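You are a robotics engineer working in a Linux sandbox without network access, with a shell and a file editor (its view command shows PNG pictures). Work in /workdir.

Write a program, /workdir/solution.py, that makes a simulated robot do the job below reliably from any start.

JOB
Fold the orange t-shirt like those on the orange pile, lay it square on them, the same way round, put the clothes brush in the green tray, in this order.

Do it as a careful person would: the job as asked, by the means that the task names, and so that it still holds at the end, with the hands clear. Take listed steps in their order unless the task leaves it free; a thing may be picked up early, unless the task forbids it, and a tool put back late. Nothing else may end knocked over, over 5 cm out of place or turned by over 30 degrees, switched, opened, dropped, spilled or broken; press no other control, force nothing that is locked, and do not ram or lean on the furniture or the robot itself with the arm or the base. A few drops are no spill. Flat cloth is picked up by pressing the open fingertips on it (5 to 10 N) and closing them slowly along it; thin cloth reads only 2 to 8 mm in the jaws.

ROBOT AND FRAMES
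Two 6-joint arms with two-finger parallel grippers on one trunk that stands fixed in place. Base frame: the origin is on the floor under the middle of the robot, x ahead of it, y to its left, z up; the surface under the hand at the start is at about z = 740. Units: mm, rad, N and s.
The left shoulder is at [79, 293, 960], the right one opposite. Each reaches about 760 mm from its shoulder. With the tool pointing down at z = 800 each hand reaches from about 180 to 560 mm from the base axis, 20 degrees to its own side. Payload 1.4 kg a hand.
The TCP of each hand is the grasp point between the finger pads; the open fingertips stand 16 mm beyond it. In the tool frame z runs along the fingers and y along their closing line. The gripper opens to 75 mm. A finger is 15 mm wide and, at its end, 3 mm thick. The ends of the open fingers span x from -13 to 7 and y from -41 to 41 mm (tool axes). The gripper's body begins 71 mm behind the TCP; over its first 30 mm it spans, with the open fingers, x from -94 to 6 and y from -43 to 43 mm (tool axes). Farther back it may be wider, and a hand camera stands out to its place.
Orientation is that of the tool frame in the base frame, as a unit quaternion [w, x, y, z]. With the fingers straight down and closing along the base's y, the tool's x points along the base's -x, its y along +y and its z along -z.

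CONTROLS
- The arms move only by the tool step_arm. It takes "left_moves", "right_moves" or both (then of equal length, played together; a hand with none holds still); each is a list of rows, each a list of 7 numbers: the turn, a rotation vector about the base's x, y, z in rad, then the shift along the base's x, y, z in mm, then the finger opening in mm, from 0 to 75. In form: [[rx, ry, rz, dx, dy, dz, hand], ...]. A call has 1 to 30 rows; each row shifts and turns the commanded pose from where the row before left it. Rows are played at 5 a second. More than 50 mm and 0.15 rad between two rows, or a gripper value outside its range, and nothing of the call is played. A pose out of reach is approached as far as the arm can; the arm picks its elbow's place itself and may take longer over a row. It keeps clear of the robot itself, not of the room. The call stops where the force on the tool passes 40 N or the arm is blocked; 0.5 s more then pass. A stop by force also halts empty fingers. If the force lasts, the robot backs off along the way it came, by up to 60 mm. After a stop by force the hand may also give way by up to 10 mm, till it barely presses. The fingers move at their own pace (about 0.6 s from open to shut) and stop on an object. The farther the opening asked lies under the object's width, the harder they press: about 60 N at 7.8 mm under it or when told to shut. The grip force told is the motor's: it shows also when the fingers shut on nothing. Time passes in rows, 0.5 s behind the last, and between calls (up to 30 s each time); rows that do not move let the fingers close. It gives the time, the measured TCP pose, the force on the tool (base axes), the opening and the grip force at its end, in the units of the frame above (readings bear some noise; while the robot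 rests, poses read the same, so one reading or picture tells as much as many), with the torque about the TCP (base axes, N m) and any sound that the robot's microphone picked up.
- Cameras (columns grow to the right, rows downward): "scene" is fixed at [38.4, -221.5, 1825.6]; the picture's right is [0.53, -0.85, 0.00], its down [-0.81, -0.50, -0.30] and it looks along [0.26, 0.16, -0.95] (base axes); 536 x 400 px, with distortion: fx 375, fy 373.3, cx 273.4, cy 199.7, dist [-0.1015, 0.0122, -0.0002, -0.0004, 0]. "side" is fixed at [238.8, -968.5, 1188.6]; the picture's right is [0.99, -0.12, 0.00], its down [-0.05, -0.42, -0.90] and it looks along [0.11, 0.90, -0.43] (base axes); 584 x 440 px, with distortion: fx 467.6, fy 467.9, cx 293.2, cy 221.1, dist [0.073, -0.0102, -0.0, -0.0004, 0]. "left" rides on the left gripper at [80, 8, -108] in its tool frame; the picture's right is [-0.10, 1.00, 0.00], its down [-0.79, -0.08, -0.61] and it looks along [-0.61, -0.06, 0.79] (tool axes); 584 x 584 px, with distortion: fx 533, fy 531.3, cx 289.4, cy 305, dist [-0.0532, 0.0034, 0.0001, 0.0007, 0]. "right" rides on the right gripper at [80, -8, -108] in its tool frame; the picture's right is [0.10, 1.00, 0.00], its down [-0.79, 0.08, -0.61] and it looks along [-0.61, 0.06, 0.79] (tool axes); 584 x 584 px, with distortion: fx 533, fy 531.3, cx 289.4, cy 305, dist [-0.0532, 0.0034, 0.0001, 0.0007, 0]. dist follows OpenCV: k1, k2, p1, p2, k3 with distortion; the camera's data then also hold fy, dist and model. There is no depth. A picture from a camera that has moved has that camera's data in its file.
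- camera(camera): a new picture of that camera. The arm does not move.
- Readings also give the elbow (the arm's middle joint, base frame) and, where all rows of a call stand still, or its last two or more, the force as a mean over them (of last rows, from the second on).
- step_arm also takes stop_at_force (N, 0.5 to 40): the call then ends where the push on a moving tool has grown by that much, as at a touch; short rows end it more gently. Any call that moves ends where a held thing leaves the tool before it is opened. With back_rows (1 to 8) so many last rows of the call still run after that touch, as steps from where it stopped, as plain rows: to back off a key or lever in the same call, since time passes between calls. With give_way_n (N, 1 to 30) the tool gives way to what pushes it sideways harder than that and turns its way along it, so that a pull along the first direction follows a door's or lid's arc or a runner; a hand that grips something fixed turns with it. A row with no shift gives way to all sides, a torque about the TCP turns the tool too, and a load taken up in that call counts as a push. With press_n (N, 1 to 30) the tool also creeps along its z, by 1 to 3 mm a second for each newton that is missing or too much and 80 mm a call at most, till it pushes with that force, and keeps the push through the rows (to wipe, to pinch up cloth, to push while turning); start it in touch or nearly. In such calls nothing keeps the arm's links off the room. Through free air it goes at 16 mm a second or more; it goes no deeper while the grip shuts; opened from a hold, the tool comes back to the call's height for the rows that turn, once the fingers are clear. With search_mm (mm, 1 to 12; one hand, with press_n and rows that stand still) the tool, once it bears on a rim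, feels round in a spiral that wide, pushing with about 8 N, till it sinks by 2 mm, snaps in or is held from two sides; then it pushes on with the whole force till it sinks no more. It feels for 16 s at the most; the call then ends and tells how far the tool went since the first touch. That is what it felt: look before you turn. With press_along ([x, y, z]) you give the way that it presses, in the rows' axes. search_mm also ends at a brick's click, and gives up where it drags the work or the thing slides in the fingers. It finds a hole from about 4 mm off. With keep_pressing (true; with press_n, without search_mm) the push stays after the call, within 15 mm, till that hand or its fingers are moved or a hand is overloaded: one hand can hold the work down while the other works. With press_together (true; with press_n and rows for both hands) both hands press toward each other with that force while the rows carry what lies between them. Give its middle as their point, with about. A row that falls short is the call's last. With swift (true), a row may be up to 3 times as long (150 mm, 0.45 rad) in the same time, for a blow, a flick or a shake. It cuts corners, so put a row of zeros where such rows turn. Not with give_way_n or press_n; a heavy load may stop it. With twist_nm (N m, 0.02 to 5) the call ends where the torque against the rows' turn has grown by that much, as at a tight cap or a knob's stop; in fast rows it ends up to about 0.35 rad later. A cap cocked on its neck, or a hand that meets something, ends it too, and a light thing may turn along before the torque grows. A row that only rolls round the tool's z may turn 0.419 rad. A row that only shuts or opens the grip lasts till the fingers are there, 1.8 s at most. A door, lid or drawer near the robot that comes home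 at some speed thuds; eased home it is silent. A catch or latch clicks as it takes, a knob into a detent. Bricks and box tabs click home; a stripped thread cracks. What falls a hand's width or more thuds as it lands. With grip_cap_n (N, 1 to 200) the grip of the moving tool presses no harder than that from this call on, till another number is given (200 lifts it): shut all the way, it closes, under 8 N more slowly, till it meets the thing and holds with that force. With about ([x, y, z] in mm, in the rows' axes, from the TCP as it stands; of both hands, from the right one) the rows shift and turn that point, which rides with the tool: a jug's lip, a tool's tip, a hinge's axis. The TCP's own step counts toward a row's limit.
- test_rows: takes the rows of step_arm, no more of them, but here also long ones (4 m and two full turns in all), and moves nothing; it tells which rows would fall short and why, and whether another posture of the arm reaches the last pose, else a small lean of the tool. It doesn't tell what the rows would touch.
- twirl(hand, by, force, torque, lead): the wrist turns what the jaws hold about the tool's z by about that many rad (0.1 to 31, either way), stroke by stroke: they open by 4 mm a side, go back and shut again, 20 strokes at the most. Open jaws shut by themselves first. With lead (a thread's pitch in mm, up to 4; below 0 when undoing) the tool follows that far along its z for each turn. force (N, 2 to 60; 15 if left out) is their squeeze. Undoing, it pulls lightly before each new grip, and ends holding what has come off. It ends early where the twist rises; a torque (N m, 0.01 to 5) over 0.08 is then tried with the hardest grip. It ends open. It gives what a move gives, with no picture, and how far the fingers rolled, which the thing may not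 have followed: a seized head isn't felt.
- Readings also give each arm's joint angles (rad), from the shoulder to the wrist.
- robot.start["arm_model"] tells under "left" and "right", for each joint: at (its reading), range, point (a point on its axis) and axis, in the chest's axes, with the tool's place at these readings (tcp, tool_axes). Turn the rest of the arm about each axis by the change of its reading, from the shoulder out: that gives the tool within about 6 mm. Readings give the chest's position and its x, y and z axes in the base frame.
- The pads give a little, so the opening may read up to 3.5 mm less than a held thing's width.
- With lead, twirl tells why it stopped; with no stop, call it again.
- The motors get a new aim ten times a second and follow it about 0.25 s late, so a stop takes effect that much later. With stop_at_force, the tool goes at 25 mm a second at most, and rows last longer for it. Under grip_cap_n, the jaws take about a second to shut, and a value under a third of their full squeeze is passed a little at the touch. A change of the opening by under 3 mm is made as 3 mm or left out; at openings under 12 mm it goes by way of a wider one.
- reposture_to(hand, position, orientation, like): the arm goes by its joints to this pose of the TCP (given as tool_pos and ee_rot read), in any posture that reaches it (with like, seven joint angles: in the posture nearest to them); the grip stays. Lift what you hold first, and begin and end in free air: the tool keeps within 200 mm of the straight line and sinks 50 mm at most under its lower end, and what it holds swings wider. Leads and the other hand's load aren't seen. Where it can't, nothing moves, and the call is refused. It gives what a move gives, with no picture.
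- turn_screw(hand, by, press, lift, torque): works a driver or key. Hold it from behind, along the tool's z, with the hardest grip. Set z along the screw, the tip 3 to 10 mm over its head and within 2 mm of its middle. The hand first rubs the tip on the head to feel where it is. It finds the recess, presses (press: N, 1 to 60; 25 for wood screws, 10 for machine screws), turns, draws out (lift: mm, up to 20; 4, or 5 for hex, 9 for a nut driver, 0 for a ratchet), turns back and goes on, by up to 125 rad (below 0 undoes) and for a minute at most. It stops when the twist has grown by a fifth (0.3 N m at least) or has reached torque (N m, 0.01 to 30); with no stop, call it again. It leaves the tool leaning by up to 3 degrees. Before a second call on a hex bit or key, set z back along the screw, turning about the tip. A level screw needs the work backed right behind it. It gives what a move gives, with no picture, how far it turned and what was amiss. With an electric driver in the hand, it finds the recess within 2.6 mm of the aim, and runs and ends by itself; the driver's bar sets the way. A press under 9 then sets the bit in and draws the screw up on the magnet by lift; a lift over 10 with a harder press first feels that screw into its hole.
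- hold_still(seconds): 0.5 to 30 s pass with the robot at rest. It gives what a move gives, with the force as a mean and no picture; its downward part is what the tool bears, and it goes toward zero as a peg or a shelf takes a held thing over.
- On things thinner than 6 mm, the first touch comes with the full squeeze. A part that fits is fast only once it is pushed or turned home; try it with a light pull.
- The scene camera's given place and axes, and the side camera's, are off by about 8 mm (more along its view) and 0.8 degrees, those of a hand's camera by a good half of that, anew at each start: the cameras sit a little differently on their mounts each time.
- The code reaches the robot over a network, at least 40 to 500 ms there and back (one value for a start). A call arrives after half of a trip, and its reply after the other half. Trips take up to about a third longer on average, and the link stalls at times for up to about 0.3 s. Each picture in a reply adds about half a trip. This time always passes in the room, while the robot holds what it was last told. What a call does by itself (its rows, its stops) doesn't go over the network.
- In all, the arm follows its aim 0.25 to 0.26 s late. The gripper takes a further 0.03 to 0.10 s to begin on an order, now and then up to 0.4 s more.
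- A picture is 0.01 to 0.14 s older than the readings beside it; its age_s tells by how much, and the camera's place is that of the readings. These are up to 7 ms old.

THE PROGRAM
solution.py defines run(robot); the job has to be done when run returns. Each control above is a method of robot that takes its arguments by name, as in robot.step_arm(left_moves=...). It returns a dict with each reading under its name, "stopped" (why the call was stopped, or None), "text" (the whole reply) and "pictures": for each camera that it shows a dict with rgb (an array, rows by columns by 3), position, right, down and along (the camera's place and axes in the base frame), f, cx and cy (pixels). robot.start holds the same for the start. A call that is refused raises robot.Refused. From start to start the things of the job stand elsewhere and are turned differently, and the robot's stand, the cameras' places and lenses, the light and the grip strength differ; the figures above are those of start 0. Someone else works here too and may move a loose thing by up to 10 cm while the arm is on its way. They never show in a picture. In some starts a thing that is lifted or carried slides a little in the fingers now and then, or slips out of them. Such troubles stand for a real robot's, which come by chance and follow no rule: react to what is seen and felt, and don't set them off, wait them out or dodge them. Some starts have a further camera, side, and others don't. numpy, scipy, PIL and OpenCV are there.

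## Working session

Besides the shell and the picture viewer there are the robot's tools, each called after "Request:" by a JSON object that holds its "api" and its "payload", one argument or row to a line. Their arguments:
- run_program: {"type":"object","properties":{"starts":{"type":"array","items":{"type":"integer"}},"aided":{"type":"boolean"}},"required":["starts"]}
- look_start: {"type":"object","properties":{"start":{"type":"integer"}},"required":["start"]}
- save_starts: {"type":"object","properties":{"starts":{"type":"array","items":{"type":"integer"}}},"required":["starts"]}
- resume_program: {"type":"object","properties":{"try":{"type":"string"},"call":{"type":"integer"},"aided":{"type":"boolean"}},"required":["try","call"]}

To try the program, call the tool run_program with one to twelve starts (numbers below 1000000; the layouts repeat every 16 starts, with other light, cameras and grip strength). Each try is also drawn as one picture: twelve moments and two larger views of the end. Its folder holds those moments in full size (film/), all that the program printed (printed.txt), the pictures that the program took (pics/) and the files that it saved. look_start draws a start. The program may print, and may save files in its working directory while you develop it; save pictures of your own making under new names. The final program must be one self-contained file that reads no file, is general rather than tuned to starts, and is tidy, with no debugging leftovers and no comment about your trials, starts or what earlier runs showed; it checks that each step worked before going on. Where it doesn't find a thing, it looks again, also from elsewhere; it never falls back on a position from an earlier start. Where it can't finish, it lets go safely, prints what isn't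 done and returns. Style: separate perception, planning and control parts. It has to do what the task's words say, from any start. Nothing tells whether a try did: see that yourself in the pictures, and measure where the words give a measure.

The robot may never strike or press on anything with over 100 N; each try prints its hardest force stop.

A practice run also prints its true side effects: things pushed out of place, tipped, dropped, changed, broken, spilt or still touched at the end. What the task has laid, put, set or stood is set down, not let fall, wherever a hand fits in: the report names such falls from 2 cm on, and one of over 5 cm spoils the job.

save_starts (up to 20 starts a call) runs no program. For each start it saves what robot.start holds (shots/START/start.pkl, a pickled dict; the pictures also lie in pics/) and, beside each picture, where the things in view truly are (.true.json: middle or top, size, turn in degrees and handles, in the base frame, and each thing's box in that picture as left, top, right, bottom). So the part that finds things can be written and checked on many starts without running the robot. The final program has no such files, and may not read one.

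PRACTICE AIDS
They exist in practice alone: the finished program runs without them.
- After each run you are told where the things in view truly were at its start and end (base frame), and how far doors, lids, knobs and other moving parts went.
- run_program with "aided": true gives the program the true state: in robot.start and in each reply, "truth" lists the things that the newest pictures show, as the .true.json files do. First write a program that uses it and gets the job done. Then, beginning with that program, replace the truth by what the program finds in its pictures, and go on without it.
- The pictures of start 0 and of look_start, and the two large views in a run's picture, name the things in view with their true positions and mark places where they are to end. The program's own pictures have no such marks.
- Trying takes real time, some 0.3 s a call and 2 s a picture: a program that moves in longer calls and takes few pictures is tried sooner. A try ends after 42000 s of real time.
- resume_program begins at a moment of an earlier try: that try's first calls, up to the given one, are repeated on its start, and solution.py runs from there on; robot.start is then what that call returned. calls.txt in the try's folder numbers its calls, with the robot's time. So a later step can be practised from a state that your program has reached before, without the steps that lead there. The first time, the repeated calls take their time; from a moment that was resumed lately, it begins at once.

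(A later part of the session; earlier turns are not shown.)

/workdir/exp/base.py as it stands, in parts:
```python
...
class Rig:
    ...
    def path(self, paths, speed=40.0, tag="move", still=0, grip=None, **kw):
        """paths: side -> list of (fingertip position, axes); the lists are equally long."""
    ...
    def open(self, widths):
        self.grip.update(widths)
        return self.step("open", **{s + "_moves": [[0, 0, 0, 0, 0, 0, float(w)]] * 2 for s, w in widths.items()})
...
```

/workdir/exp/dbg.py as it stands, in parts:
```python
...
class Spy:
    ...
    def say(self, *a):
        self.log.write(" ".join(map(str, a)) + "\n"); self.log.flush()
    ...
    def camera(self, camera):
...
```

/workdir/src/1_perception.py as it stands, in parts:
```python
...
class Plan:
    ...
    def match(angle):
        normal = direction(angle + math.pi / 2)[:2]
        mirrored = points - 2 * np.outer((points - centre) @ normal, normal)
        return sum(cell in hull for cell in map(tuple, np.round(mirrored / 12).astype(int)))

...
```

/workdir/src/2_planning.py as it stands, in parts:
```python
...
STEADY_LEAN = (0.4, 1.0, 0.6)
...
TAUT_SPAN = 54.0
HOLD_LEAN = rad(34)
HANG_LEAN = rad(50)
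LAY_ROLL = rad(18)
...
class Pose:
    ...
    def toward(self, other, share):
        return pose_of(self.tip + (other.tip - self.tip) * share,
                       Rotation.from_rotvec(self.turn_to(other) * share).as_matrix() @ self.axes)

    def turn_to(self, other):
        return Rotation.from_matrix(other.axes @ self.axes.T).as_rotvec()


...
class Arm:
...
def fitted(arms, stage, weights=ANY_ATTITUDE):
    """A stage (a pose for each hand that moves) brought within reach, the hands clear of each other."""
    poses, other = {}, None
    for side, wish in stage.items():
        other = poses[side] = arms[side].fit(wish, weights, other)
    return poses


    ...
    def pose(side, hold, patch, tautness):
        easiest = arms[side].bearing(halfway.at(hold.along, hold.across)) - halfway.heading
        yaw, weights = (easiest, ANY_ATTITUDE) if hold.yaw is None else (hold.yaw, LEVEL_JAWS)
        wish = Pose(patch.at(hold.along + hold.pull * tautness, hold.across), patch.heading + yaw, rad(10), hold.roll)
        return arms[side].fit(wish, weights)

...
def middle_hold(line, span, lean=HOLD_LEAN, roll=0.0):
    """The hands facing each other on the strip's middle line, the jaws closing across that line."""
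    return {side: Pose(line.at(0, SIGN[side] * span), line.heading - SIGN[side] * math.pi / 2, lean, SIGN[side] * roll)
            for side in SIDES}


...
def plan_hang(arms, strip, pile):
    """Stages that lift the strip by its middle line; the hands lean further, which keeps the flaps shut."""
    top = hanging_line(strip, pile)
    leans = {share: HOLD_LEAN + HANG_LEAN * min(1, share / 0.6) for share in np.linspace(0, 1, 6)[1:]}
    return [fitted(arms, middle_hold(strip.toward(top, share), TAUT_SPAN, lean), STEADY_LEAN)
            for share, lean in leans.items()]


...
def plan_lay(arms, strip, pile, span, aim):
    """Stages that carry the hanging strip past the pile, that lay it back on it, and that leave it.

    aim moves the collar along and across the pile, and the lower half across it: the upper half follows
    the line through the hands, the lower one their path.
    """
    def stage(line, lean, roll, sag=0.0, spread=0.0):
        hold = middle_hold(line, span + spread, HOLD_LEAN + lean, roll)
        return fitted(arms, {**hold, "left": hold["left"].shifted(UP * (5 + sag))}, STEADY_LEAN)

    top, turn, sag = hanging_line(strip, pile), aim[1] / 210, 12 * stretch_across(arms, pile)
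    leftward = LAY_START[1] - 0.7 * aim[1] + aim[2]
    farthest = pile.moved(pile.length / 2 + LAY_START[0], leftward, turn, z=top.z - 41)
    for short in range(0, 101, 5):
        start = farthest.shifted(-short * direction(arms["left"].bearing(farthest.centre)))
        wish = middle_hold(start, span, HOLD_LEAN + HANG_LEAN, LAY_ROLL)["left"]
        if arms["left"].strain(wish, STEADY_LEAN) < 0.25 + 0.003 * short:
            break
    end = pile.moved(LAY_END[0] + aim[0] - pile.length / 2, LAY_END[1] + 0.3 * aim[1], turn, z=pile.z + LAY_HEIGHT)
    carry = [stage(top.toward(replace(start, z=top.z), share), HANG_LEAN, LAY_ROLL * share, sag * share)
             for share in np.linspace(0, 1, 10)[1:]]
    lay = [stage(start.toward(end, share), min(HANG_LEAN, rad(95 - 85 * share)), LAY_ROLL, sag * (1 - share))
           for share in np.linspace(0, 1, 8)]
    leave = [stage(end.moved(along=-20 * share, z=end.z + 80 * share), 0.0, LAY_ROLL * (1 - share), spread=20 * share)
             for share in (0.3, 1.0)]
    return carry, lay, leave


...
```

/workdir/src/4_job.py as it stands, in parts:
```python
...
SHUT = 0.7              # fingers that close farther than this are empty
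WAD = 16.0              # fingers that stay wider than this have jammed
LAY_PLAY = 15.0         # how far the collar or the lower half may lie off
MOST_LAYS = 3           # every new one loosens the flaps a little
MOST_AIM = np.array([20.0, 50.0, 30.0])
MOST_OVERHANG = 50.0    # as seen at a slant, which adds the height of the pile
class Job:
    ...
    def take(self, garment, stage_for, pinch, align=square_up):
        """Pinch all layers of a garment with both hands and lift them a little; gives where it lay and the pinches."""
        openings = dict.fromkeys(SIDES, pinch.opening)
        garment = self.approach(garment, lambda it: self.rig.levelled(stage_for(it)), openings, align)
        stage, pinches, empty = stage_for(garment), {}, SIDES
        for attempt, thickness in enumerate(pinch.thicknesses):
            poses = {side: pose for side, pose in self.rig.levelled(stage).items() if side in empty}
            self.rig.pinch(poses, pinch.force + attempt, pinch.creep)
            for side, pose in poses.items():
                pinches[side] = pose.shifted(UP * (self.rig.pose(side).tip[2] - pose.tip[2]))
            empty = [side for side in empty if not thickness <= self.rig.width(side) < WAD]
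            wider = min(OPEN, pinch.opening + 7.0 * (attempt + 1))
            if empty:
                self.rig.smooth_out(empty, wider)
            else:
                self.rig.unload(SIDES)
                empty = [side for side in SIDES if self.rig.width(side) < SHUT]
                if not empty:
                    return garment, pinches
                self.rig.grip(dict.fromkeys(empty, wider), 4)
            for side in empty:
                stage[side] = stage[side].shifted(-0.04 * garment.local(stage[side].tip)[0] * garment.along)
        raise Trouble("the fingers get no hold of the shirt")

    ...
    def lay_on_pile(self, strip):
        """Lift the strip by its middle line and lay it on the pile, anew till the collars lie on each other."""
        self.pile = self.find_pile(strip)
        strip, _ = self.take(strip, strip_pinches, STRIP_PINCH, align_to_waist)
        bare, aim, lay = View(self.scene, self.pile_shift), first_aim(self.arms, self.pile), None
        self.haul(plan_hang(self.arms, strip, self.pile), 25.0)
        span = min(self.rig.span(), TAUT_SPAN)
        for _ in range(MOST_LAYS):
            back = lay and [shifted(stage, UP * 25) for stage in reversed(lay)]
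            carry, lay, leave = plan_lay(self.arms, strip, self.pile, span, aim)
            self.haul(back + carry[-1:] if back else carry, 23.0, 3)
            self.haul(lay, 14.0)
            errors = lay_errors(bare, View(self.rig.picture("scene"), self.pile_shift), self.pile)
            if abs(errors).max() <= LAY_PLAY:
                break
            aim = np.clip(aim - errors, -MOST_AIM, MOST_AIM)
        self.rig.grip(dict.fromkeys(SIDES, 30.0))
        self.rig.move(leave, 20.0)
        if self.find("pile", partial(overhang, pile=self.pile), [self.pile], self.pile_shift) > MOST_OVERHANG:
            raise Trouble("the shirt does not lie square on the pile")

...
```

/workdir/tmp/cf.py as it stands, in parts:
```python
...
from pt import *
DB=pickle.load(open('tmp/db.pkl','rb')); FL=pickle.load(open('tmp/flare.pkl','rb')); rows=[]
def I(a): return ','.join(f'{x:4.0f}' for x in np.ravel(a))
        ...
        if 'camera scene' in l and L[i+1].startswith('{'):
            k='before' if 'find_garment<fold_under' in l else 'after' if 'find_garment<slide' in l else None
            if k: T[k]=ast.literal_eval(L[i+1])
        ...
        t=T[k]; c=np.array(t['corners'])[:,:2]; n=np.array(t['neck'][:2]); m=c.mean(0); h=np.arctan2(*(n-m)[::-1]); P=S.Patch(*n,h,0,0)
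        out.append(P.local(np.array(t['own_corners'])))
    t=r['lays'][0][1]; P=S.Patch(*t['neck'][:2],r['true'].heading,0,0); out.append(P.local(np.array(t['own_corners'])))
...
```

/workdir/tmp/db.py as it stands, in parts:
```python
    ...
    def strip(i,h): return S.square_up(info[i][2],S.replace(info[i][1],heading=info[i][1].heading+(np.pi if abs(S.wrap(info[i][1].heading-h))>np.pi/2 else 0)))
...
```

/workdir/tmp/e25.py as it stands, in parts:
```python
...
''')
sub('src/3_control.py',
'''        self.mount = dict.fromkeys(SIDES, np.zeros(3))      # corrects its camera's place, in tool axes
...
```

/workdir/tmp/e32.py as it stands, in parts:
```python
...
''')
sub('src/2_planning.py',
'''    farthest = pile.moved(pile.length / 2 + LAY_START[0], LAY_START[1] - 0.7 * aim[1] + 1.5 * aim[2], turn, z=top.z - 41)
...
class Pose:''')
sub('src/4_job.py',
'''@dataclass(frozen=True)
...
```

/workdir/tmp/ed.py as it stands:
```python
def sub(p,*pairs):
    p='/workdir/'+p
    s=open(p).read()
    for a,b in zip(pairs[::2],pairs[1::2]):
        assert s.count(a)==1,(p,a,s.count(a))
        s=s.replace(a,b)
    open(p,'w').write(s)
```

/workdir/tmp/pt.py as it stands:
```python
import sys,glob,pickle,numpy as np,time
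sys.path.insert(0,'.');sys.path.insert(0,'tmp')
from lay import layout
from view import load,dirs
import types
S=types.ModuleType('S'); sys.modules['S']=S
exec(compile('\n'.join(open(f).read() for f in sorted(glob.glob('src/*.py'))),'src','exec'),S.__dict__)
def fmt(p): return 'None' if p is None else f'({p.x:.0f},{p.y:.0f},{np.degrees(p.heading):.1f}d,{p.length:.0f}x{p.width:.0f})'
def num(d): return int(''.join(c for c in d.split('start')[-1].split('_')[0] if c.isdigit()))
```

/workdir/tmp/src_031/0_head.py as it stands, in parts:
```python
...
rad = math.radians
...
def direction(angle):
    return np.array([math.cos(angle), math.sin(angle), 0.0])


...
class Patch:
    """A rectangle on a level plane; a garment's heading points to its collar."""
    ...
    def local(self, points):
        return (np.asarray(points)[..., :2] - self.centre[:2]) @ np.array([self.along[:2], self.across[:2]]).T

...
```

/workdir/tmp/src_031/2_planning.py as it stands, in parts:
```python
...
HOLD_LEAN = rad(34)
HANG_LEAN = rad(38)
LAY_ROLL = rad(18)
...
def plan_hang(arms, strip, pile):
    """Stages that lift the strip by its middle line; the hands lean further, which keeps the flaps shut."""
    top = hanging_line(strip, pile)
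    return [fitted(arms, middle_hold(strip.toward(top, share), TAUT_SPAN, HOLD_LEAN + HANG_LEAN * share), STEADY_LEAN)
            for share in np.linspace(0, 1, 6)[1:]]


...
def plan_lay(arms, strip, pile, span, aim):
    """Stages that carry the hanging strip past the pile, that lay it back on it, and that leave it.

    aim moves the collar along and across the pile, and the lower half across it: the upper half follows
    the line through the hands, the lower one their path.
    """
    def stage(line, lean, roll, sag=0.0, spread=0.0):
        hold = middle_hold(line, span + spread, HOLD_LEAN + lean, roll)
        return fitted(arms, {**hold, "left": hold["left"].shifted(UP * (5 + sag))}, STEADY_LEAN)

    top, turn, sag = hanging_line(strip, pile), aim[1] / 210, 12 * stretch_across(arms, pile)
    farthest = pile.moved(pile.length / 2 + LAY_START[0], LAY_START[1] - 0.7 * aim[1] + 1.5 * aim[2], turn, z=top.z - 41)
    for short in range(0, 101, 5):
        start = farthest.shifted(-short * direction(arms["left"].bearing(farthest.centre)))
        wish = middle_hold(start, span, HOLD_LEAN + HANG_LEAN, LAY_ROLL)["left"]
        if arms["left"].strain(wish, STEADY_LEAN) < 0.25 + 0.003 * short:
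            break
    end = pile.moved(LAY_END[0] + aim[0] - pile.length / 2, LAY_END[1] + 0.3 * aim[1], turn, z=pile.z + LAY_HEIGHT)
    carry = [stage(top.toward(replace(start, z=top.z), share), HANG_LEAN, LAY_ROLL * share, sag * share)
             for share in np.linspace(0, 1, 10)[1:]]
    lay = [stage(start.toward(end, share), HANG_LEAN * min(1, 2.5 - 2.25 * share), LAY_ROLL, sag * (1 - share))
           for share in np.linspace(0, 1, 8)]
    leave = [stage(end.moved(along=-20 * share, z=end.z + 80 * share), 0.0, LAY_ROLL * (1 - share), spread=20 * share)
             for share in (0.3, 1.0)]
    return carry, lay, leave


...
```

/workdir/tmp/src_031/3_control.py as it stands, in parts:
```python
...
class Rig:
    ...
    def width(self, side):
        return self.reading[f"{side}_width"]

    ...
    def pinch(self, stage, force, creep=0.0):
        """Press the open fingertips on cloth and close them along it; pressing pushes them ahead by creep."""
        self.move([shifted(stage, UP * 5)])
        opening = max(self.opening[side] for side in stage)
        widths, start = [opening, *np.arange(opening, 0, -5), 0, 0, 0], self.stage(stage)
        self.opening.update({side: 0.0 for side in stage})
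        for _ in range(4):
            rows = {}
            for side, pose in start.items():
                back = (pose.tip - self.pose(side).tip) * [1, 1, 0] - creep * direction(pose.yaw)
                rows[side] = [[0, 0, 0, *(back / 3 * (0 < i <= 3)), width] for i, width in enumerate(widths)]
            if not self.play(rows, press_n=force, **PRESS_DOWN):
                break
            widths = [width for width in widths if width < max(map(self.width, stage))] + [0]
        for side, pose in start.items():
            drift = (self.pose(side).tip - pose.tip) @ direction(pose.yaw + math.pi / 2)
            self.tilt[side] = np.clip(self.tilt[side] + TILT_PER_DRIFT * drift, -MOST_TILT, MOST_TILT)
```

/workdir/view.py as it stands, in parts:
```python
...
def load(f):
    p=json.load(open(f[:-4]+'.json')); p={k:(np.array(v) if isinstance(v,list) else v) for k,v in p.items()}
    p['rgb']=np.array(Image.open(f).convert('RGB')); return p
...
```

View /workdir/tmp/a.png

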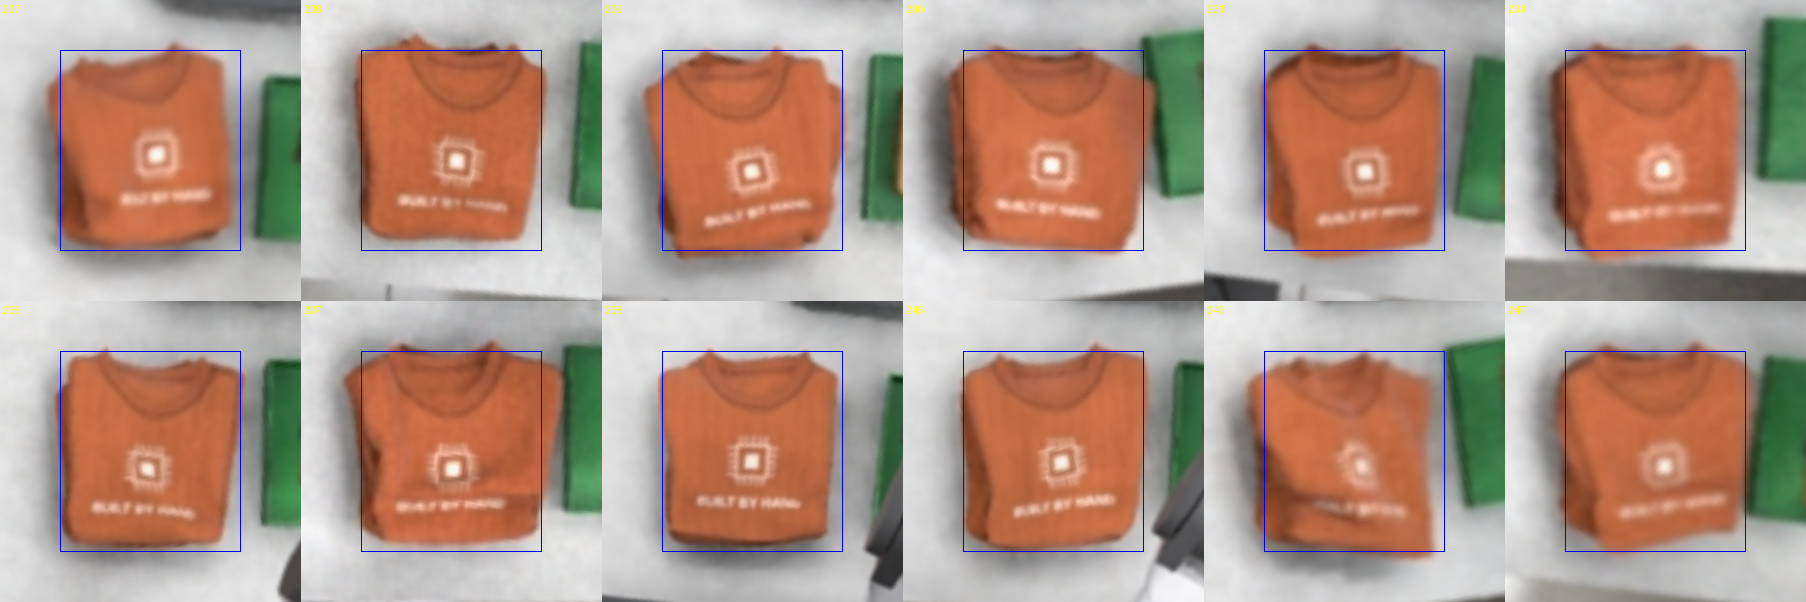

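```bash
cd /workdir; grep -n "lay_on_pile" runs/034_start246/log.txt | cut -c1-230 | head -24; cat tmp/mp.py
```

```text
111:[69] hang<travel<find_pile<lay_on_pile<inspect<st t=162.1 cpu=0.1 | l8 [226 417 961] [35  5  0] F=[-2 -2 -1] w=74.9 | r8 [ 261 -335  961] [-10   5   0] F=[-2 -1  0] w=0.0
112:[70] camera scene find_pile<lay_on_pile<inspect<stack_shirt
116:[71] hang<travel<approach<take<lay_on_pile<inspec t=168.7 cpu=0.1 | l28 [520 123 779] [-115   31   -2] F=[-8  1  0] w=74.9 | r28 [474  14 778] [64 34  1] F=[-1  0  2] w=74.9
117:[72] camera scene disturbed<approach<take<lay_on_pile<inspect<
121:[73] hang<pinch<take<lay_on_pile<inspect<stack_sh t=169.8 cpu=0.0 | l1 [520 121 752] [-116   31   -3] F=[-10   2   1] w=74.9 | r1 [473  15 752] [64 34  1] F=[2 1 0] w=74.9
122:[74] pinch<take<lay_on_pile<inspect<stack_shirt t=173.6 cpu=0.0 STOP=stopped in row 9 (left hand): the held thing left the tool; the commanded pose is now the  | l19 [526 113 749] [-115   34    0] F=[-6  1  4] w=39.0 | r19 [47
123:[75] pinch<take<lay_on_pile<inspect<stack_shirt t=176.0 cpu=0.0 STOP=stopped in row 6 (left hand): the held thing left the tool; the commanded pose is now the  | l11 [520 113 750] [-114   38    0] F=[2 1 2] w=9.3 | r11 [489  3
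124:[76] pinch<take<lay_on_pile<inspect<stack_shirt t=178.5 cpu=0.0 | l6 [521 116 747] [-114   41    1] F=[-2  2 15] w=6.4 | r6 [492  31 731] [69 53 -3] F=[-8 -4 21] w=3.8
125:[77] grip<smooth_out<take<lay_on_pile<inspect<sta t=180.7 cpu=0.0 | r6 [504  27 738] [67 54 -5] F=[3 0 8] w=74.6
126:[78] unload<smooth_out<take<lay_on_pile<inspect<s t=181.8 cpu=0.0 | r2 [479  15 740] [67 48 -1] F=[1 0 1] w=74.9
127:[79] hang<pinch<take<lay_on_pile<inspect<stack_sh t=183.0 cpu=0.0 | r3 [465   7 746] [64 31  0] F=[-4 -4  1] w=74.9
128:[80] pinch<take<lay_on_pile<inspect<stack_shirt t=192.3 cpu=0.0 | r19 [451  11 735] [64 31  4] F=[-6 -5 19] w=5.4
129:[81] unload<take<lay_on_pile<inspect<stack_shirt t=193.4 cpu=0.0 STOP=stopped in row 2 (right hand): the held thing left the tool; the commanded pose is now the | l2 [522 123 754] [-115   38    0] F=[ 1  0 -1] w=6.4 | r2 [460 
130:[82] grip<take<lay_on_pile<inspect<stack_shirt t=195.3 cpu=0.0 | r4 [460   5 750] [64 31  1] F=[1 1 1] w=74.9
131:[83] hang<pinch<take<lay_on_pile<inspect<stack_sh t=196.1 cpu=0.0 | r1 [473  12 752] [64 34  2] F=[-5 -3  2] w=74.9
132:[84] pinch<take<lay_on_pile<inspect<stack_shirt t=206.2 cpu=0.0 | r19 [473  22 734] [65 37  5] F=[-8 -8 19] w=5.4
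133:[85] unload<take<lay_on_pile<inspect<stack_shirt t=207.7 cpu=0.0 | l2 [522 122 777] [-115   38    0] F=[ 0  0 -2] w=6.4 | r2 [473  14 746] [64 35  3] F=[ 3  2 -2] w=2.6
134:[86] haul<lay_on_pile<inspect<stack_shirt t=211.5 cpu=0.1 | l15 [523 118 996] [-92  83  -1] F=[-3 -4 -2] w=6.4 | r15 [476   8 992] [64 83 -1] F=[ 3  4 -4] w=2.6
135:[87] haul<lay_on_pile<inspect<stack_shirt t=217.0 cpu=0.4 | l22 [ 623 -228 1002] [-56  92  24] F=[-8  4 -1] w=6.4 | r22 [ 614 -346  994] [ 67  83 -14] F=[ 4 -1 -1] w=2.6
136:[88] haul<lay_on_pile<inspect<stack_shirt t=222.4 cpu=0.0 | l24 [ 433 -187  806] [-92  45  20] F=[ 0 -1 -1] w=6.1 | r24 [ 418 -311  798] [ 86  45 -19] F=[ 4 -2 -3] w=2.6
137:[89] camera scene lay_on_pile<inspect<stack_shirt
142:[90] haul<lay_on_pile<inspect<stack_shirt t=228.3 cpu=0.4 | l22 [ 632 -197  999] [-65  88  24] F=[ 6 -5 -2] w=6.1 | r22 [ 605 -311  991] [ 71  82 -14] F=[ 1  1 -1] w=2.6
143:[91] haul<lay_on_pile<inspect<stack_shirt t=233.8 cpu=0.0 | l24 [ 429 -202  804] [-107   44   19] F=[ 3 -2 -1] w=6.1 | r24 [ 392 -318  800] [ 74  44 -19] F=[ 3 -3 -1] w=2.6
144:[92] camera scene lay_on_pile<inspect<stack_shirt
"""mp.py RUNS: mid pinches: attitude change, drift, width; spring on release"""
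import sys,re,ast,numpy as np
sys.path.insert(0,'.');sys.path.insert(0,'tmp')
from view import *
def I(a): return ','.join(f'{x:.0f}' for x in np.ravel(a))
def hands(l): 
    return {m[0]:(np.array(m[1].split(),float),np.array(m[2].split(),float),float(m[3])) for m in re.findall(r'\| ([lr])\d+ \[([-\d ]+)\] \[([-\d ]+)\] F=\[[-\d ]+\] w=([\d.]+)',l)}
for run in sys.argv[1:]:
  for d in dirs(run):
    n=int(d.split('start')[-1]); L=[l for l in open(d+'/log.txt').read().split('\n') if ' t=' in l]; out=f'{run} {n} L{n%16}'; seen=0
    for i,l in enumerate(L):
        if re.match(r'\[\d+\] pinch<take<lay',l) and not seen:
            seen=1; a,b=hands(L[i-1]),hands(l)
            for s in b:
                y=np.radians(a[s][1][0]); F=np.array([[np.cos(y),np.sin(y)],[-np.sin(y),np.cos(y)]]); base=np.array([60,300 if s=='l' else -300])
                out+=f" | {s} r{np.linalg.norm(a[s][0][:2]-base):.0f} att {I(a[s][1][1:])} d {I(b[s][1]-a[s][1])} drift {I(F@(b[s][0]-a[s][0])[:2])} z{b[s][0][2]:.0f} w{b[s][2]}"
            if 'STOP' in l: out+=' STOP'
        if re.match(r'\[\d+\] grip<lay_on',l):
            a,b=hands(L[i-1]),hands(l); out+=f" | spring {np.linalg.norm(b['l'][0]-b['r'][0])-np.linalg.norm(a['l'][0]-a['r'][0]):.0f}"
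    print(out)
```

```bash
cd /workdir && cat > tmp/mq.py <<'EOF'
"""mid pinches (final state) against the first lay's neck offset"""
import sys,re,ast,pickle
sys.path.insert(0,'tmp')
from pt import *
DB=pickle.load(open('tmp/db.pkl','rb')); rows=[]
def I(a): return ','.join(f'{x:3.0f}' for x in np.ravel(a))
def hands(l): 
    return {m[0]:(np.array(m[1].split(),float),np.array(m[2].split(),float),float(m[3])) for m in re.findall(r'\| ([lr])\d+ \[([-\d ]+)\] \[([-\d ]+)\] F=\[[-\d ]+\] w=([\d.]+)',l)}
for d,r in DB.items():
    t=r['lays'][0][1]
    if t is None or (sys.argv[1:] and r['run'] not in sys.argv[1:]): continue
    c=r['true'].local(np.array(t['neck']))[1]
    if abs(c)>60: continue
    A=open(d+'/log.txt').read().split('\n'); L=[l for l in A if ' t=' in l]
    T=[ast.literal_eval(A[i+1]) for i,l in enumerate(A) if 'find_garment<slide' in l and 'camera scene' in l and A[i+1].startswith('{')][-1]
    n=np.array(T['neck'][:2]); hem=np.array(T['own_corners'])[:2,:2].mean(0); P=S.Patch(*n,np.arctan2(*(n-hem)[::-1]),0,0)
    P=S.replace(P,heading=r['after'][1].heading)
    a={};b={};stops=0;tries=0
    for l in L:
        if re.match(r'\[\d+\] hang<pinch<take<lay',l): a.update(hands(l)); tries+=1
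        if re.match(r'\[\d+\] pinch<take<lay',l): b.update(hands(l)); stops+='STOP' in l
        if re.match(r'\[\d+\] unload<take<lay',l): u=hands(l)
    pile=r['true']; aim=2+34*np.clip((300-pile.y-470)/190,0,1)
    f=[]; s=f"{r['run']} {r['n']} L{r['n']%16:<2} c{c:4.0f} c0{c-0.8*aim:4.0f} st{stops} tr{tries}"
    for k in 'lr':
        dr=P.local(b[k][0])-P.local(a[k][0]); at=b[k][1]-a[k][1]
        s+=f" | {k} at {I(P.local(a[k][0]))} drift {I(dr)} d {I(at)} z{b[k][0][2]:.0f} w{b[k][2]}>{u[k][2]}"
        f+=[*P.local(a[k][0]),*dr,*at,b[k][0][2],u[k][2]]
    rows.append((r['n']%16,s,[c-0.8*aim,stops,*f]))
for _,s,_ in sorted(rows): print(s)
R=np.array([x[2] for x in rows]); np.set_printoptions(linewidth=200,suppress=True)
print(dict(zip(['c0','stops']+[k+x for k in 'lr' for x in 'al ac dal dac dyaw dlean droll z w'.split()],np.corrcoef(R.T)[0].round(2).tolist())))
EOF
python3 tmp/mq.py
```

```text
Traceback (most recent call last):
  File "/workdir/tmp/mq.py", line 27, in <module>
    s+=f" | {k} at {I(P.local(a[k][0]))} drift {I(dr)} d {I(at)} z{b[k][0][2]:.0f} w{b[k][2]}>{u[k][2]}"
                                                                                               ^
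NameError: name 'u' is not defined
```

```bash
cd /workdir && sed -i "s/\] unload<take<lay'/\] (hang<)?unload<take<lay'/; s/\] hang<pinch<take<lay'/\] hang<pinch<take<lay'/" tmp/mq.py && python3 tmp/mq.py
```

```text
Traceback (most recent call last):
  File "/workdir/tmp/mq.py", line 27, in <module>
    s+=f" | {k} at {I(P.local(a[k][0]))} drift {I(dr)} d {I(at)} z{b[k][0][2]:.0f} w{b[k][2]}>{u[k][2]}"
                                                                                               ^
NameError: name 'u' is not defined
```

```bash
cd /workdir && grep "take<" runs/029_start104/log.txt | tail -5 | cut -c1-100;  grep "take<" runs/031_start149/log.txt | tail -5 | cut -c1-100
```

```text
[226] hang<travel<approach<take<lay_on_pile<inspec t=490.7 cpu=0.1 | l28 [456  70 780] [-115   33   
[227] camera scene disturbed<approach<take<lay_on_pile<inspect<
[228] hang<pinch<take<lay_on_pile<inspect<stack_sh t=491.6 cpu=0.0 | l1 [454  69 750] [-115   34    
[229] pinch<take<lay_on_pile<inspect<stack_shirt t=499.5 cpu=0.0 STOP=stopped in row 7 (left hand): 
[230] pinch<take<lay_on_pile<inspect<stack_shirt t=508.5 cpu=0.0 | l13 [452  59 745] [-114   42    2
[70] travel<approach<take<lay_on_pile<inspect<sta t=165.8 cpu=0.1 | l28 [468  72 780] [-116   34   -
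[71] camera scene disturbed<approach<take<lay_on_pile<inspect<
[72] pinch<take<lay_on_pile<inspect<stack_shirt t=166.8 cpu=0.1 | l1 [467  69 751] [-117   34   -3] 
[73] pinch<take<lay_on_pile<inspect<stack_shirt t=176.0 cpu=0.0 | l19 [462  63 741] [-116   38   -4]
[74] unload<take<lay_on_pile<inspect<stack_shirt t=177.2 cpu=0.0 | l2 [466  70 749] [-117   35   -4]
```

```bash
cd /workdir && python3 - <<'EOF'
s=open('tmp/mq.py').read()
a=s.index("    for l in L:\n"); b=s.index("    pile=r['true']")
s=s[:a]+'''    u={}; fresh=True
    for l in L:
        if re.match(r'\\[\\d+\\] (hang<)?pinch<take<lay',l):
            if fresh: a.update(hands(l)); tries+=1; fresh=False
            else: b.update(hands(l)); stops+='STOP' in l
        else: fresh=True
        if 'haul' in l and 'lay_on' in l or ('hang<lay_on' in l):
            if not u: u=hands(l)
    if not u: u=b
'''+s[b:]
open('tmp/mq.py','w').write(s)
EOF
python3 tmp/mq.py
```

```text
030 115 L3  c -13 c0 -15 st0 tr1 | l at -188, 73 drift  -1, -5 d   1,  2,  0 z745 w7.5>7.2 | r at -194,-22 drift   1, 12 d   1,  4,  0 z754 w7.0>7.0
030 131 L3  c  -9 c0 -10 st1 tr1 | l at -189, 67 drift  -9, -2 d   2,  4, -5 z718 w6.9>6.8 | r at -199,-36 drift   1, 17 d   2,  9,  1 z755 w7.3>7.2
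030 147 L3  c  -1 c0  -3 st1 tr1 | l at -190, 64 drift  14,  3 d   1,  4,  1 z745 w7.0>6.8 | r at -197,-41 drift  -1, 14 d   2,  7,  2 z754 w6.8>6.8
030 163 L3  c   9 c0   7 st2 tr3 | l at -187, 71 drift   1, -6 d   2,  5, -1 z744 w6.4>4.7 | r at -195,-36 drift   1, 18 d   2,  9, -1 z754 w6.4>6.2
030 179 L3  c  -4 c0  -5 st0 tr1 | l at -193, 60 drift  -3, -6 d   1,  3,  0 z746 w6.7>6.4 | r at -199,-44 drift  -2, 12 d   1,  4,  1 z754 w6.9>6.9
031 115 L3  c  14 c0  12 st0 tr1 | l at -186, 71 drift  -3, -4 d   1,  3,  0 z745 w7.0>6.5 | r at -194,-38 drift   4, 14 d   1,  4, -1 z754 w7.5>7.0
031 163 L3  c   2 c0   0 st2 tr1 | l at -186, 77 drift  -1, -6 d   2,  7, -1 z747 w9.4>4.7 | r at -194,-32 drift  -1, 19 d   3, 11,  2 z758 w8.5>5.2
031 195 L3  c  26 c0  25 st1 tr2 | l at -180, 68 drift  -7,  3 d   1, -1, -2 z742 w6.5>6.1 | r at -192,-36 drift  -8,  1 d   0,  1,  2 z752 w6.3>6.1
034 227 L3  c  14 c0  12 st0 tr1 | l at -187, 64 drift  -1, -6 d   1,  3,  0 z746 w7.1>6.6 | r at -193,-39 drift  -3, 13 d   1,  4,  1 z754 w7.0>6.8
031 132 L4  c  -8 c0 -36 st0 tr1 | l at -187, 47 drift   6, -5 d  -1,  3,  2 z749 w8.1>7.8 | r at -190,-38 drift  14, 15 d   1,  5, -2 z744 w7.0>7.0
034 228 L4  c -20 c0 -49 st1 tr1 | l at -186, 55 drift   6, -8 d   0,  8,  3 z749 w8.0>7.5 | r at -190,-30 drift  15, 17 d   1, 11, -7 z744 w7.2>7.0
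029 117 L5  c  18 c0  -5 st1 tr1 | l at -181, 61 drift  -3, -9 d   2,  8, -3 z741 w7.2>7.0 | r at -183,-44 drift   9, 22 d   2, 12, -4 z744 w6.7>6.7
030 133 L5  c  12 c0 -11 st0 tr1 | l at -192, 61 drift  -5,-10 d   1,  5, -2 z741 w6.7>6.3 | r at -193,-40 drift   7, 22 d   1,  6, -2 z744 w6.7>6.3
031 133 L5  c  -8 c0 -31 st0 tr1 | l at -191, 59 drift  -5, -7 d   2,  4, -1 z740 w6.7>6.3 | r at -192,-42 drift  17, 28 d   0,  7, -4 z743 w5.9>5.2
031 149 L5  c  17 c0  -6 st0 tr1 | l at -194, 57 drift  -2, -8 d   1,  4, -1 z741 w7.7>7.4 | r at -192,-45 drift   7, 18 d   1,  6, -2 z745 w7.5>7.0
034 229 L5  c  14 c0  -9 st1 tr1 | l at -187, 51 drift   1,-10 d   1, 11, -1 z740 w7.8>7.5 | r at -191,-48 drift   9, 20 d   3, 15, -5 z743 w8.1>8.1
034 245 L5  c  20 c0  -3 st0 tr1 | l at -191, 54 drift   0, -8 d   1,  4,  0 z740 w7.6>7.3 | r at -191,-44 drift   9, 19 d   0,  6, -2 z744 w7.6>7.3
029 118 L6  c  27 c0  12 st0 tr1 | l at -186, 46 drift   7, -4 d   0,  3,  2 z745 w7.0>7.0 | r at -183,-68 drift   2, 21 d   2,  6,  0 z735 w6.1>4.8
030 134 L6  c  34 c0  19 st1 tr3 | l at -194, 48 drift   6, -7 d   1,  7,  2 z746 w6.7>6.4 | r at -189,-63 drift  10, 24 d   0,  6, -2 z733 w4.6>4.4
031 134 L6  c  16 c0   0 st1 tr3 | l at -193, 48 drift   5, -6 d   1,  7,  3 z747 w6.2>6.0 | r at -191,-67 drift   9, 24 d   1,  6, -2 z734 w6.0>5.3
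034 230 L6  c  39 c0  23 st0 tr1 | l at -195, 39 drift   7, -3 d   1,  3,  2 z745 w8.6>8.4 | r at -192,-78 drift   3, 21 d   2,  6, -1 z735 w6.2>5.7
034 246 L6  c  50 c0  34 st2 tr3 | l at -197, 53 drift   3, -4 d   2, 10,  4 z747 w6.4>6.4 | r at -191,-66 drift  -4,  9 d   1,  3,  3 z734 w5.4>2.6
029 119 L7  c -16 c0 -19 st0 tr1 | l at -181, 72 drift   7, -5 d   0,  3,  2 z746 w7.0>6.8 | r at -174,-41 drift   9, 24 d   1,  7, -2 z738 w6.8>6.5
029 135 L7  c  -9 c0 -12 st0 tr1 | l at -181, 73 drift   7, -5 d   0,  3,  2 z746 w7.0>6.6 | r at -173,-43 drift  10, 24 d   1,  7, -2 z738 w6.2>6.2
029 151 L7  c  -5 c0  -8 st0 tr1 | l at -182, 76 drift   7, -6 d   0,  2,  1 z746 w7.3>7.0 | r at -174,-35 drift  10, 23 d   1,  7, -2 z738 w6.4>6.2
030 167 L7  c -19 c0 -21 st0 tr1 | l at -195, 64 drift   4, -5 d   1,  3,  1 z746 w6.3>6.3 | r at -185,-52 drift   7, 28 d   2,  7, -2 z738 w7.3>7.0
031 135 L7  c -13 c0 -16 st1 tr1 | l at -194, 66 drift   2, -5 d   2,  6,  1 z747 w6.6>6.2 | r at -186,-49 drift   8, 26 d   2, 14, -4 z736 w5.5>5.5
031 167 L7  c -20 c0 -23 st1 tr1 | l at -191, 71 drift  -1, -4 d   2,  5,  0 z747 w7.0>7.0 | r at -184,-44 drift   8, 26 d   2, 16, -4 z736 w7.3>7.3
034 231 L7  c  -3 c0  -5 st0 tr1 | l at -189, 61 drift   3, -6 d   1,  3,  1 z746 w6.7>4.9 | r at -185,-54 drift   8, 28 d   1,  7, -2 z738 w6.4>6.1
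034 247 L7  c  -2 c0  -4 st1 tr2 | l at -189, 61 drift   1, -5 d   1,  2,  0 z744 w4.6>4.3 | r at -184,-55 drift   7, 25 d   2, 16, -4 z736 w6.5>6.5
029 104 L8  c  11 c0 -11 st1 tr1 | l at -183, 52 drift   2,-10 d   1,  8,  1 z745 w6.6>6.6 | r at -188,-38 drift   4, 22 d   3, 12, -1 z749 w7.2>7.2
030 136 L8  c  -8 c0 -31 st0 tr1 | l at -189, 55 drift   6, -6 d   0,  3,  2 z745 w7.0>6.8 | r at -196,-35 drift   3, 18 d   1,  5,  0 z749 w7.7>7.3
029 121 L9  c  13 c0   5 st0 tr1 | l at -186, 62 drift  -1, -6 d   1,  4,  0 z745 w7.3>7.0 | r at -183,-42 drift   6, 21 d   1,  7, -1 z744 w7.0>7.0
030 137 L9  c  21 c0  14 st0 tr1 | l at -194, 42 drift   0, -6 d   1,  4, -1 z745 w7.0>6.8 | r at -192,-66 drift   3, 17 d   0,  6,  0 z743 w6.2>5.9
031 137 L9  c   4 c0  -4 st0 tr1 | l at -194, 48 drift   1, -4 d   1,  3,  0 z744 w6.5>6.5 | r at -194,-61 drift   8, 21 d   1,  6, -2 z744 w7.3>7.3
034 233 L9  c  -4 c0 -12 st1 tr1 | l at -196, 60 drift   1, -6 d   1,  7, -1 z745 w7.5>6.9 | r at -192,-45 drift   6, 20 d   3, 11, -1 z744 w6.5>6.2
029 107 L11 c  -7 c0 -16 st0 tr1 | l at -181, 52 drift   6, -6 d   0,  4,  2 z748 w7.0>6.6 | r at -185,-46 drift   6, 23 d   1,  6, -2 z743 w7.4>7.4
030 123 L11 c  -8 c0 -16 st1 tr1 | l at -184, 51 drift   5, -6 d   0,  6,  2 z748 w8.3>7.2 | r at -189,-43 drift   7, 22 d   2, 13, -3 z742 w7.4>7.0
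029 108 L12 c  -1 c0 -25 st0 tr1 | l at -183, 45 drift  -2, -7 d   0,  4, -1 z746 w7.2>6.8 | r at -185,-40 drift  14, 23 d   1,  6, -3 z744 w6.8>6.5
034 236 L12 c  -4 c0 -28 st0 tr1 | l at -184, 56 drift   0, -9 d   1,  4, -1 z746 w7.7>7.4 | r at -184,-29 drift  10, 24 d   1,  7, -2 z744 w7.2>7.0
034 237 L13 c  11 c0   2 st0 tr1 | l at -192, 54 drift  -2, -7 d   1,  4,  0 z743 w7.0>7.0 | r at -183,-54 drift  14, 26 d   2,  7, -4 z732 w7.0>6.4
031 126 L14 c -21 c0 -29 st0 tr1 | l at -188, 59 drift   0, -8 d   0,  3,  0 z745 w8.5>8.2 | r at -186,-36 drift   8, 24 d   1,  6, -1 z742 w7.0>6.8
034 238 L14 c -26 c0 -34 st0 tr1 | l at -188, 59 drift  -2, -7 d   1,  4, -1 z745 w6.9>6.9 | r at -184,-39 drift   3, 24 d   1,  6,  0 z742 w8.1>7.8
{'c0': 1.0, 'stops': 0.26, 'lal': -0.21, 'lac': -0.07, 'ldal': -0.04, 'ldac': 0.35, 'ldyaw': 0.36, 'ldlean': 0.0, 'ldroll': 0.02, 'lz': -0.07, 'lw': -0.24, 'ral': -0.21, 'rac': -0.55, 'rdal': -0.58, 'rdac': -0.4, 'rdyaw': -0.04, 'rdlean': -0.29, 'rdroll': 0.5, 'rz': -0.03, 'rw': -0.54}
```

```bash
cd /workdir/tmp && python3 - <<'EOF'
from ed import sub
sub('src/2_planning.py',
'HANG_LEAN = rad(50)','HANG_LEAN = rad(38)',
'''    leans = {share: HOLD_LEAN + HANG_LEAN * min(1, share / 0.6) for share in np.linspace(0, 1, 6)[1:]}
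    return [fitted(arms, middle_hold(strip.toward(top, share), TAUT_SPAN, lean), STEADY_LEAN)
            for share, lean in leans.items()]
''','''    return [fitted(arms, middle_hold(strip.toward(top, share), TAUT_SPAN, HOLD_LEAN + HANG_LEAN * share), STEADY_LEAN)
            for share in np.linspace(0, 1, 6)[1:]]
''',
'min(HANG_LEAN, rad(95 - 85 * share)), LAY_ROLL','HANG_LEAN * min(1, 2.5 - 2.25 * share), LAY_ROLL')
sub('src/3_control.py',
'''                back = (pose.tip - self.pose(side).tip) * [1, 1, 0] - creep * direction(pose.yaw)
                rows[side] = [[0, 0, 0, *(back / 3 * (0 < i <= 3)), width] for i, width in enumerate(widths)]
''','''                now = self.pose(side)       # a stop leaves the hand where pressing has bent it
                back = np.array([*now.turn_to(pose), *((pose.tcp - now.tcp) * [1, 1, 0] - creep * direction(pose.yaw))])
                rows[side] = [[*(back / 3 * (0 < i <= 3)), width] for i, width in enumerate(widths)]
''',
'''            widths = [width for width in widths if width < max(map(self.width, stage))] + [0]
''','''            widths = [width for width in widths if 0 < width < max(map(self.width, stage))] + [0, 0, 0, 0]
''')
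sub('src/4_job.py',
'''LAY_PLAY = 15.0         # how far the collar or the lower half may lie off
MOST_LAYS = 3           # every new one loosens the flaps a little
''','''# How far the collar (along, across) and the lower half may lie off at each lay; every new one loosens the flaps.
LAY_PLAYS = ((17.0, 16.0, 24.0), (20.0, 21.0, 28.0), (np.inf,) * 3)
''',
'''        for _ in range(MOST_LAYS):
''','''        for play in LAY_PLAYS:
''',
'''            if abs(errors).max() <= LAY_PLAY:
''','''            if (abs(errors) <= play).all():
''',
'''if self.rig.width(side) < SHUT]
                if not empty:''','''if self.rig.width(side) < max(SHUT, thickness - 1.5)]
                if not empty:''')
EOF
cd ..; sed -n '/def take(/,/raise Trouble/p' src/4_job.py; grep -h "unload<take" runs/03[014]_*/log.txt | grep -o "unload<take<[a-z]*\|w=[0-9.]*" | paste - - - | awk '{print $1, ($2<$3?$2:$3)}' | sort | uniq -c | awk '{printf "%s %s:%s  ", substr($2,13), $3, $1}'
```

```text
    def take(self, garment, stage_for, pinch, align=square_up):
        """Pinch all layers of a garment with both hands and lift them a little; gives where it lay and the pinches."""
        openings = dict.fromkeys(SIDES, pinch.opening)
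        garment = self.approach(garment, lambda it: self.rig.levelled(stage_for(it)), openings, align)
        stage, pinches, empty = stage_for(garment), {}, SIDES
        for attempt, thickness in enumerate(pinch.thicknesses):
            poses = {side: pose for side, pose in self.rig.levelled(stage).items() if side in empty}
            self.rig.pinch(poses, pinch.force + attempt, pinch.creep)
            for side, pose in poses.items():
                pinches[side] = pose.shifted(UP * (self.rig.pose(side).tip[2] - pose.tip[2]))
            empty = [side for side in empty if not thickness <= self.rig.width(side) < WAD]
            wider = min(OPEN, pinch.opening + 7.0 * (attempt + 1))
            if empty:
                self.rig.smooth_out(empty, wider)
            else:
                self.rig.unload(SIDES)
                empty = [side for side in SIDES if self.rig.width(side) < max(SHUT, thickness - 1.5)]
                if not empty:
                    return garment, pinches
                self.rig.grip(dict.fromkeys(empty, wider), 4)
            for side in empty:
                stage[side] = stage[side].shifted(-0.04 * garment.local(stage[side].tip)[0] * garment.along)
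        raise Trouble("the fingers get no hold of the shirt")
fold w=2.5:1  fold w=2.6:3  fold w=2.7:3  fold w=2.8:5  fold w=2.9:11  fold w=3.0:13  fold w=3.1:5  fold w=3.2:3  fold w=3.3:1  fold w=3.4:4  fold w=3.5:5  fold w=3.6:3  fold w=3.8:3  fold w=3.9:3  fold w=4.0:4  fold w=4.1:1  fold w=4.2:3  fold w=4.3:1  lay w=0.0:1  lay w=2.6:1  lay w=4.3:1  lay w=4.6:1  lay w=4.8:1  lay w=5.5:2  lay w=6.0:2  lay w=6.1:2  lay w=6.2:3  lay w=6.3:1  lay w=6.4:1  lay w=6.5:3  lay w=6.7:2  lay w=6.8:3  lay w=6.9:2  lay w=7.0:7  lay w=7.2:1  lay w=7.3:1  lay w=7.5:1  
```

```bash
cd /workdir/tmp && python3 - <<'EOF'
from ed import sub
sub('src/3_control.py','''if 0 < width < max(map(self.width, stage))] + [0, 0, 0, 0]''','''if width < max(map(self.width, stage))] + [0]''')
EOF
cd .. && cat > exp/v11.py <<'EOF'
def vary(sid, spy):
    haul = Job.haul; count = [0]
    def look(name):
        spy.say("   #", name); spy.camera("scene")
        if "side" in spy.start["pictures"] and name in ("top", "carried"): spy.camera("side")
    def watched(self, stages, speed, pause=0):
        if speed == 25.0:
            look("pinched"); haul(self, stages[:3], speed); look("half"); haul(self, stages[3:], speed, 2); look("top")
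        elif speed == 14.0 and not count[0]:
            count[0] = 1; look("carried"); haul(self, stages[:3], speed); look("landed"); haul(self, stages[3:], speed); spy.say("   # laid")
        else:
            haul(self, stages, speed, pause)
    Job.haul = watched
EOF
python3 mk2.py exp/dbg.py exp/v11.py
```

```text
(no output)
```

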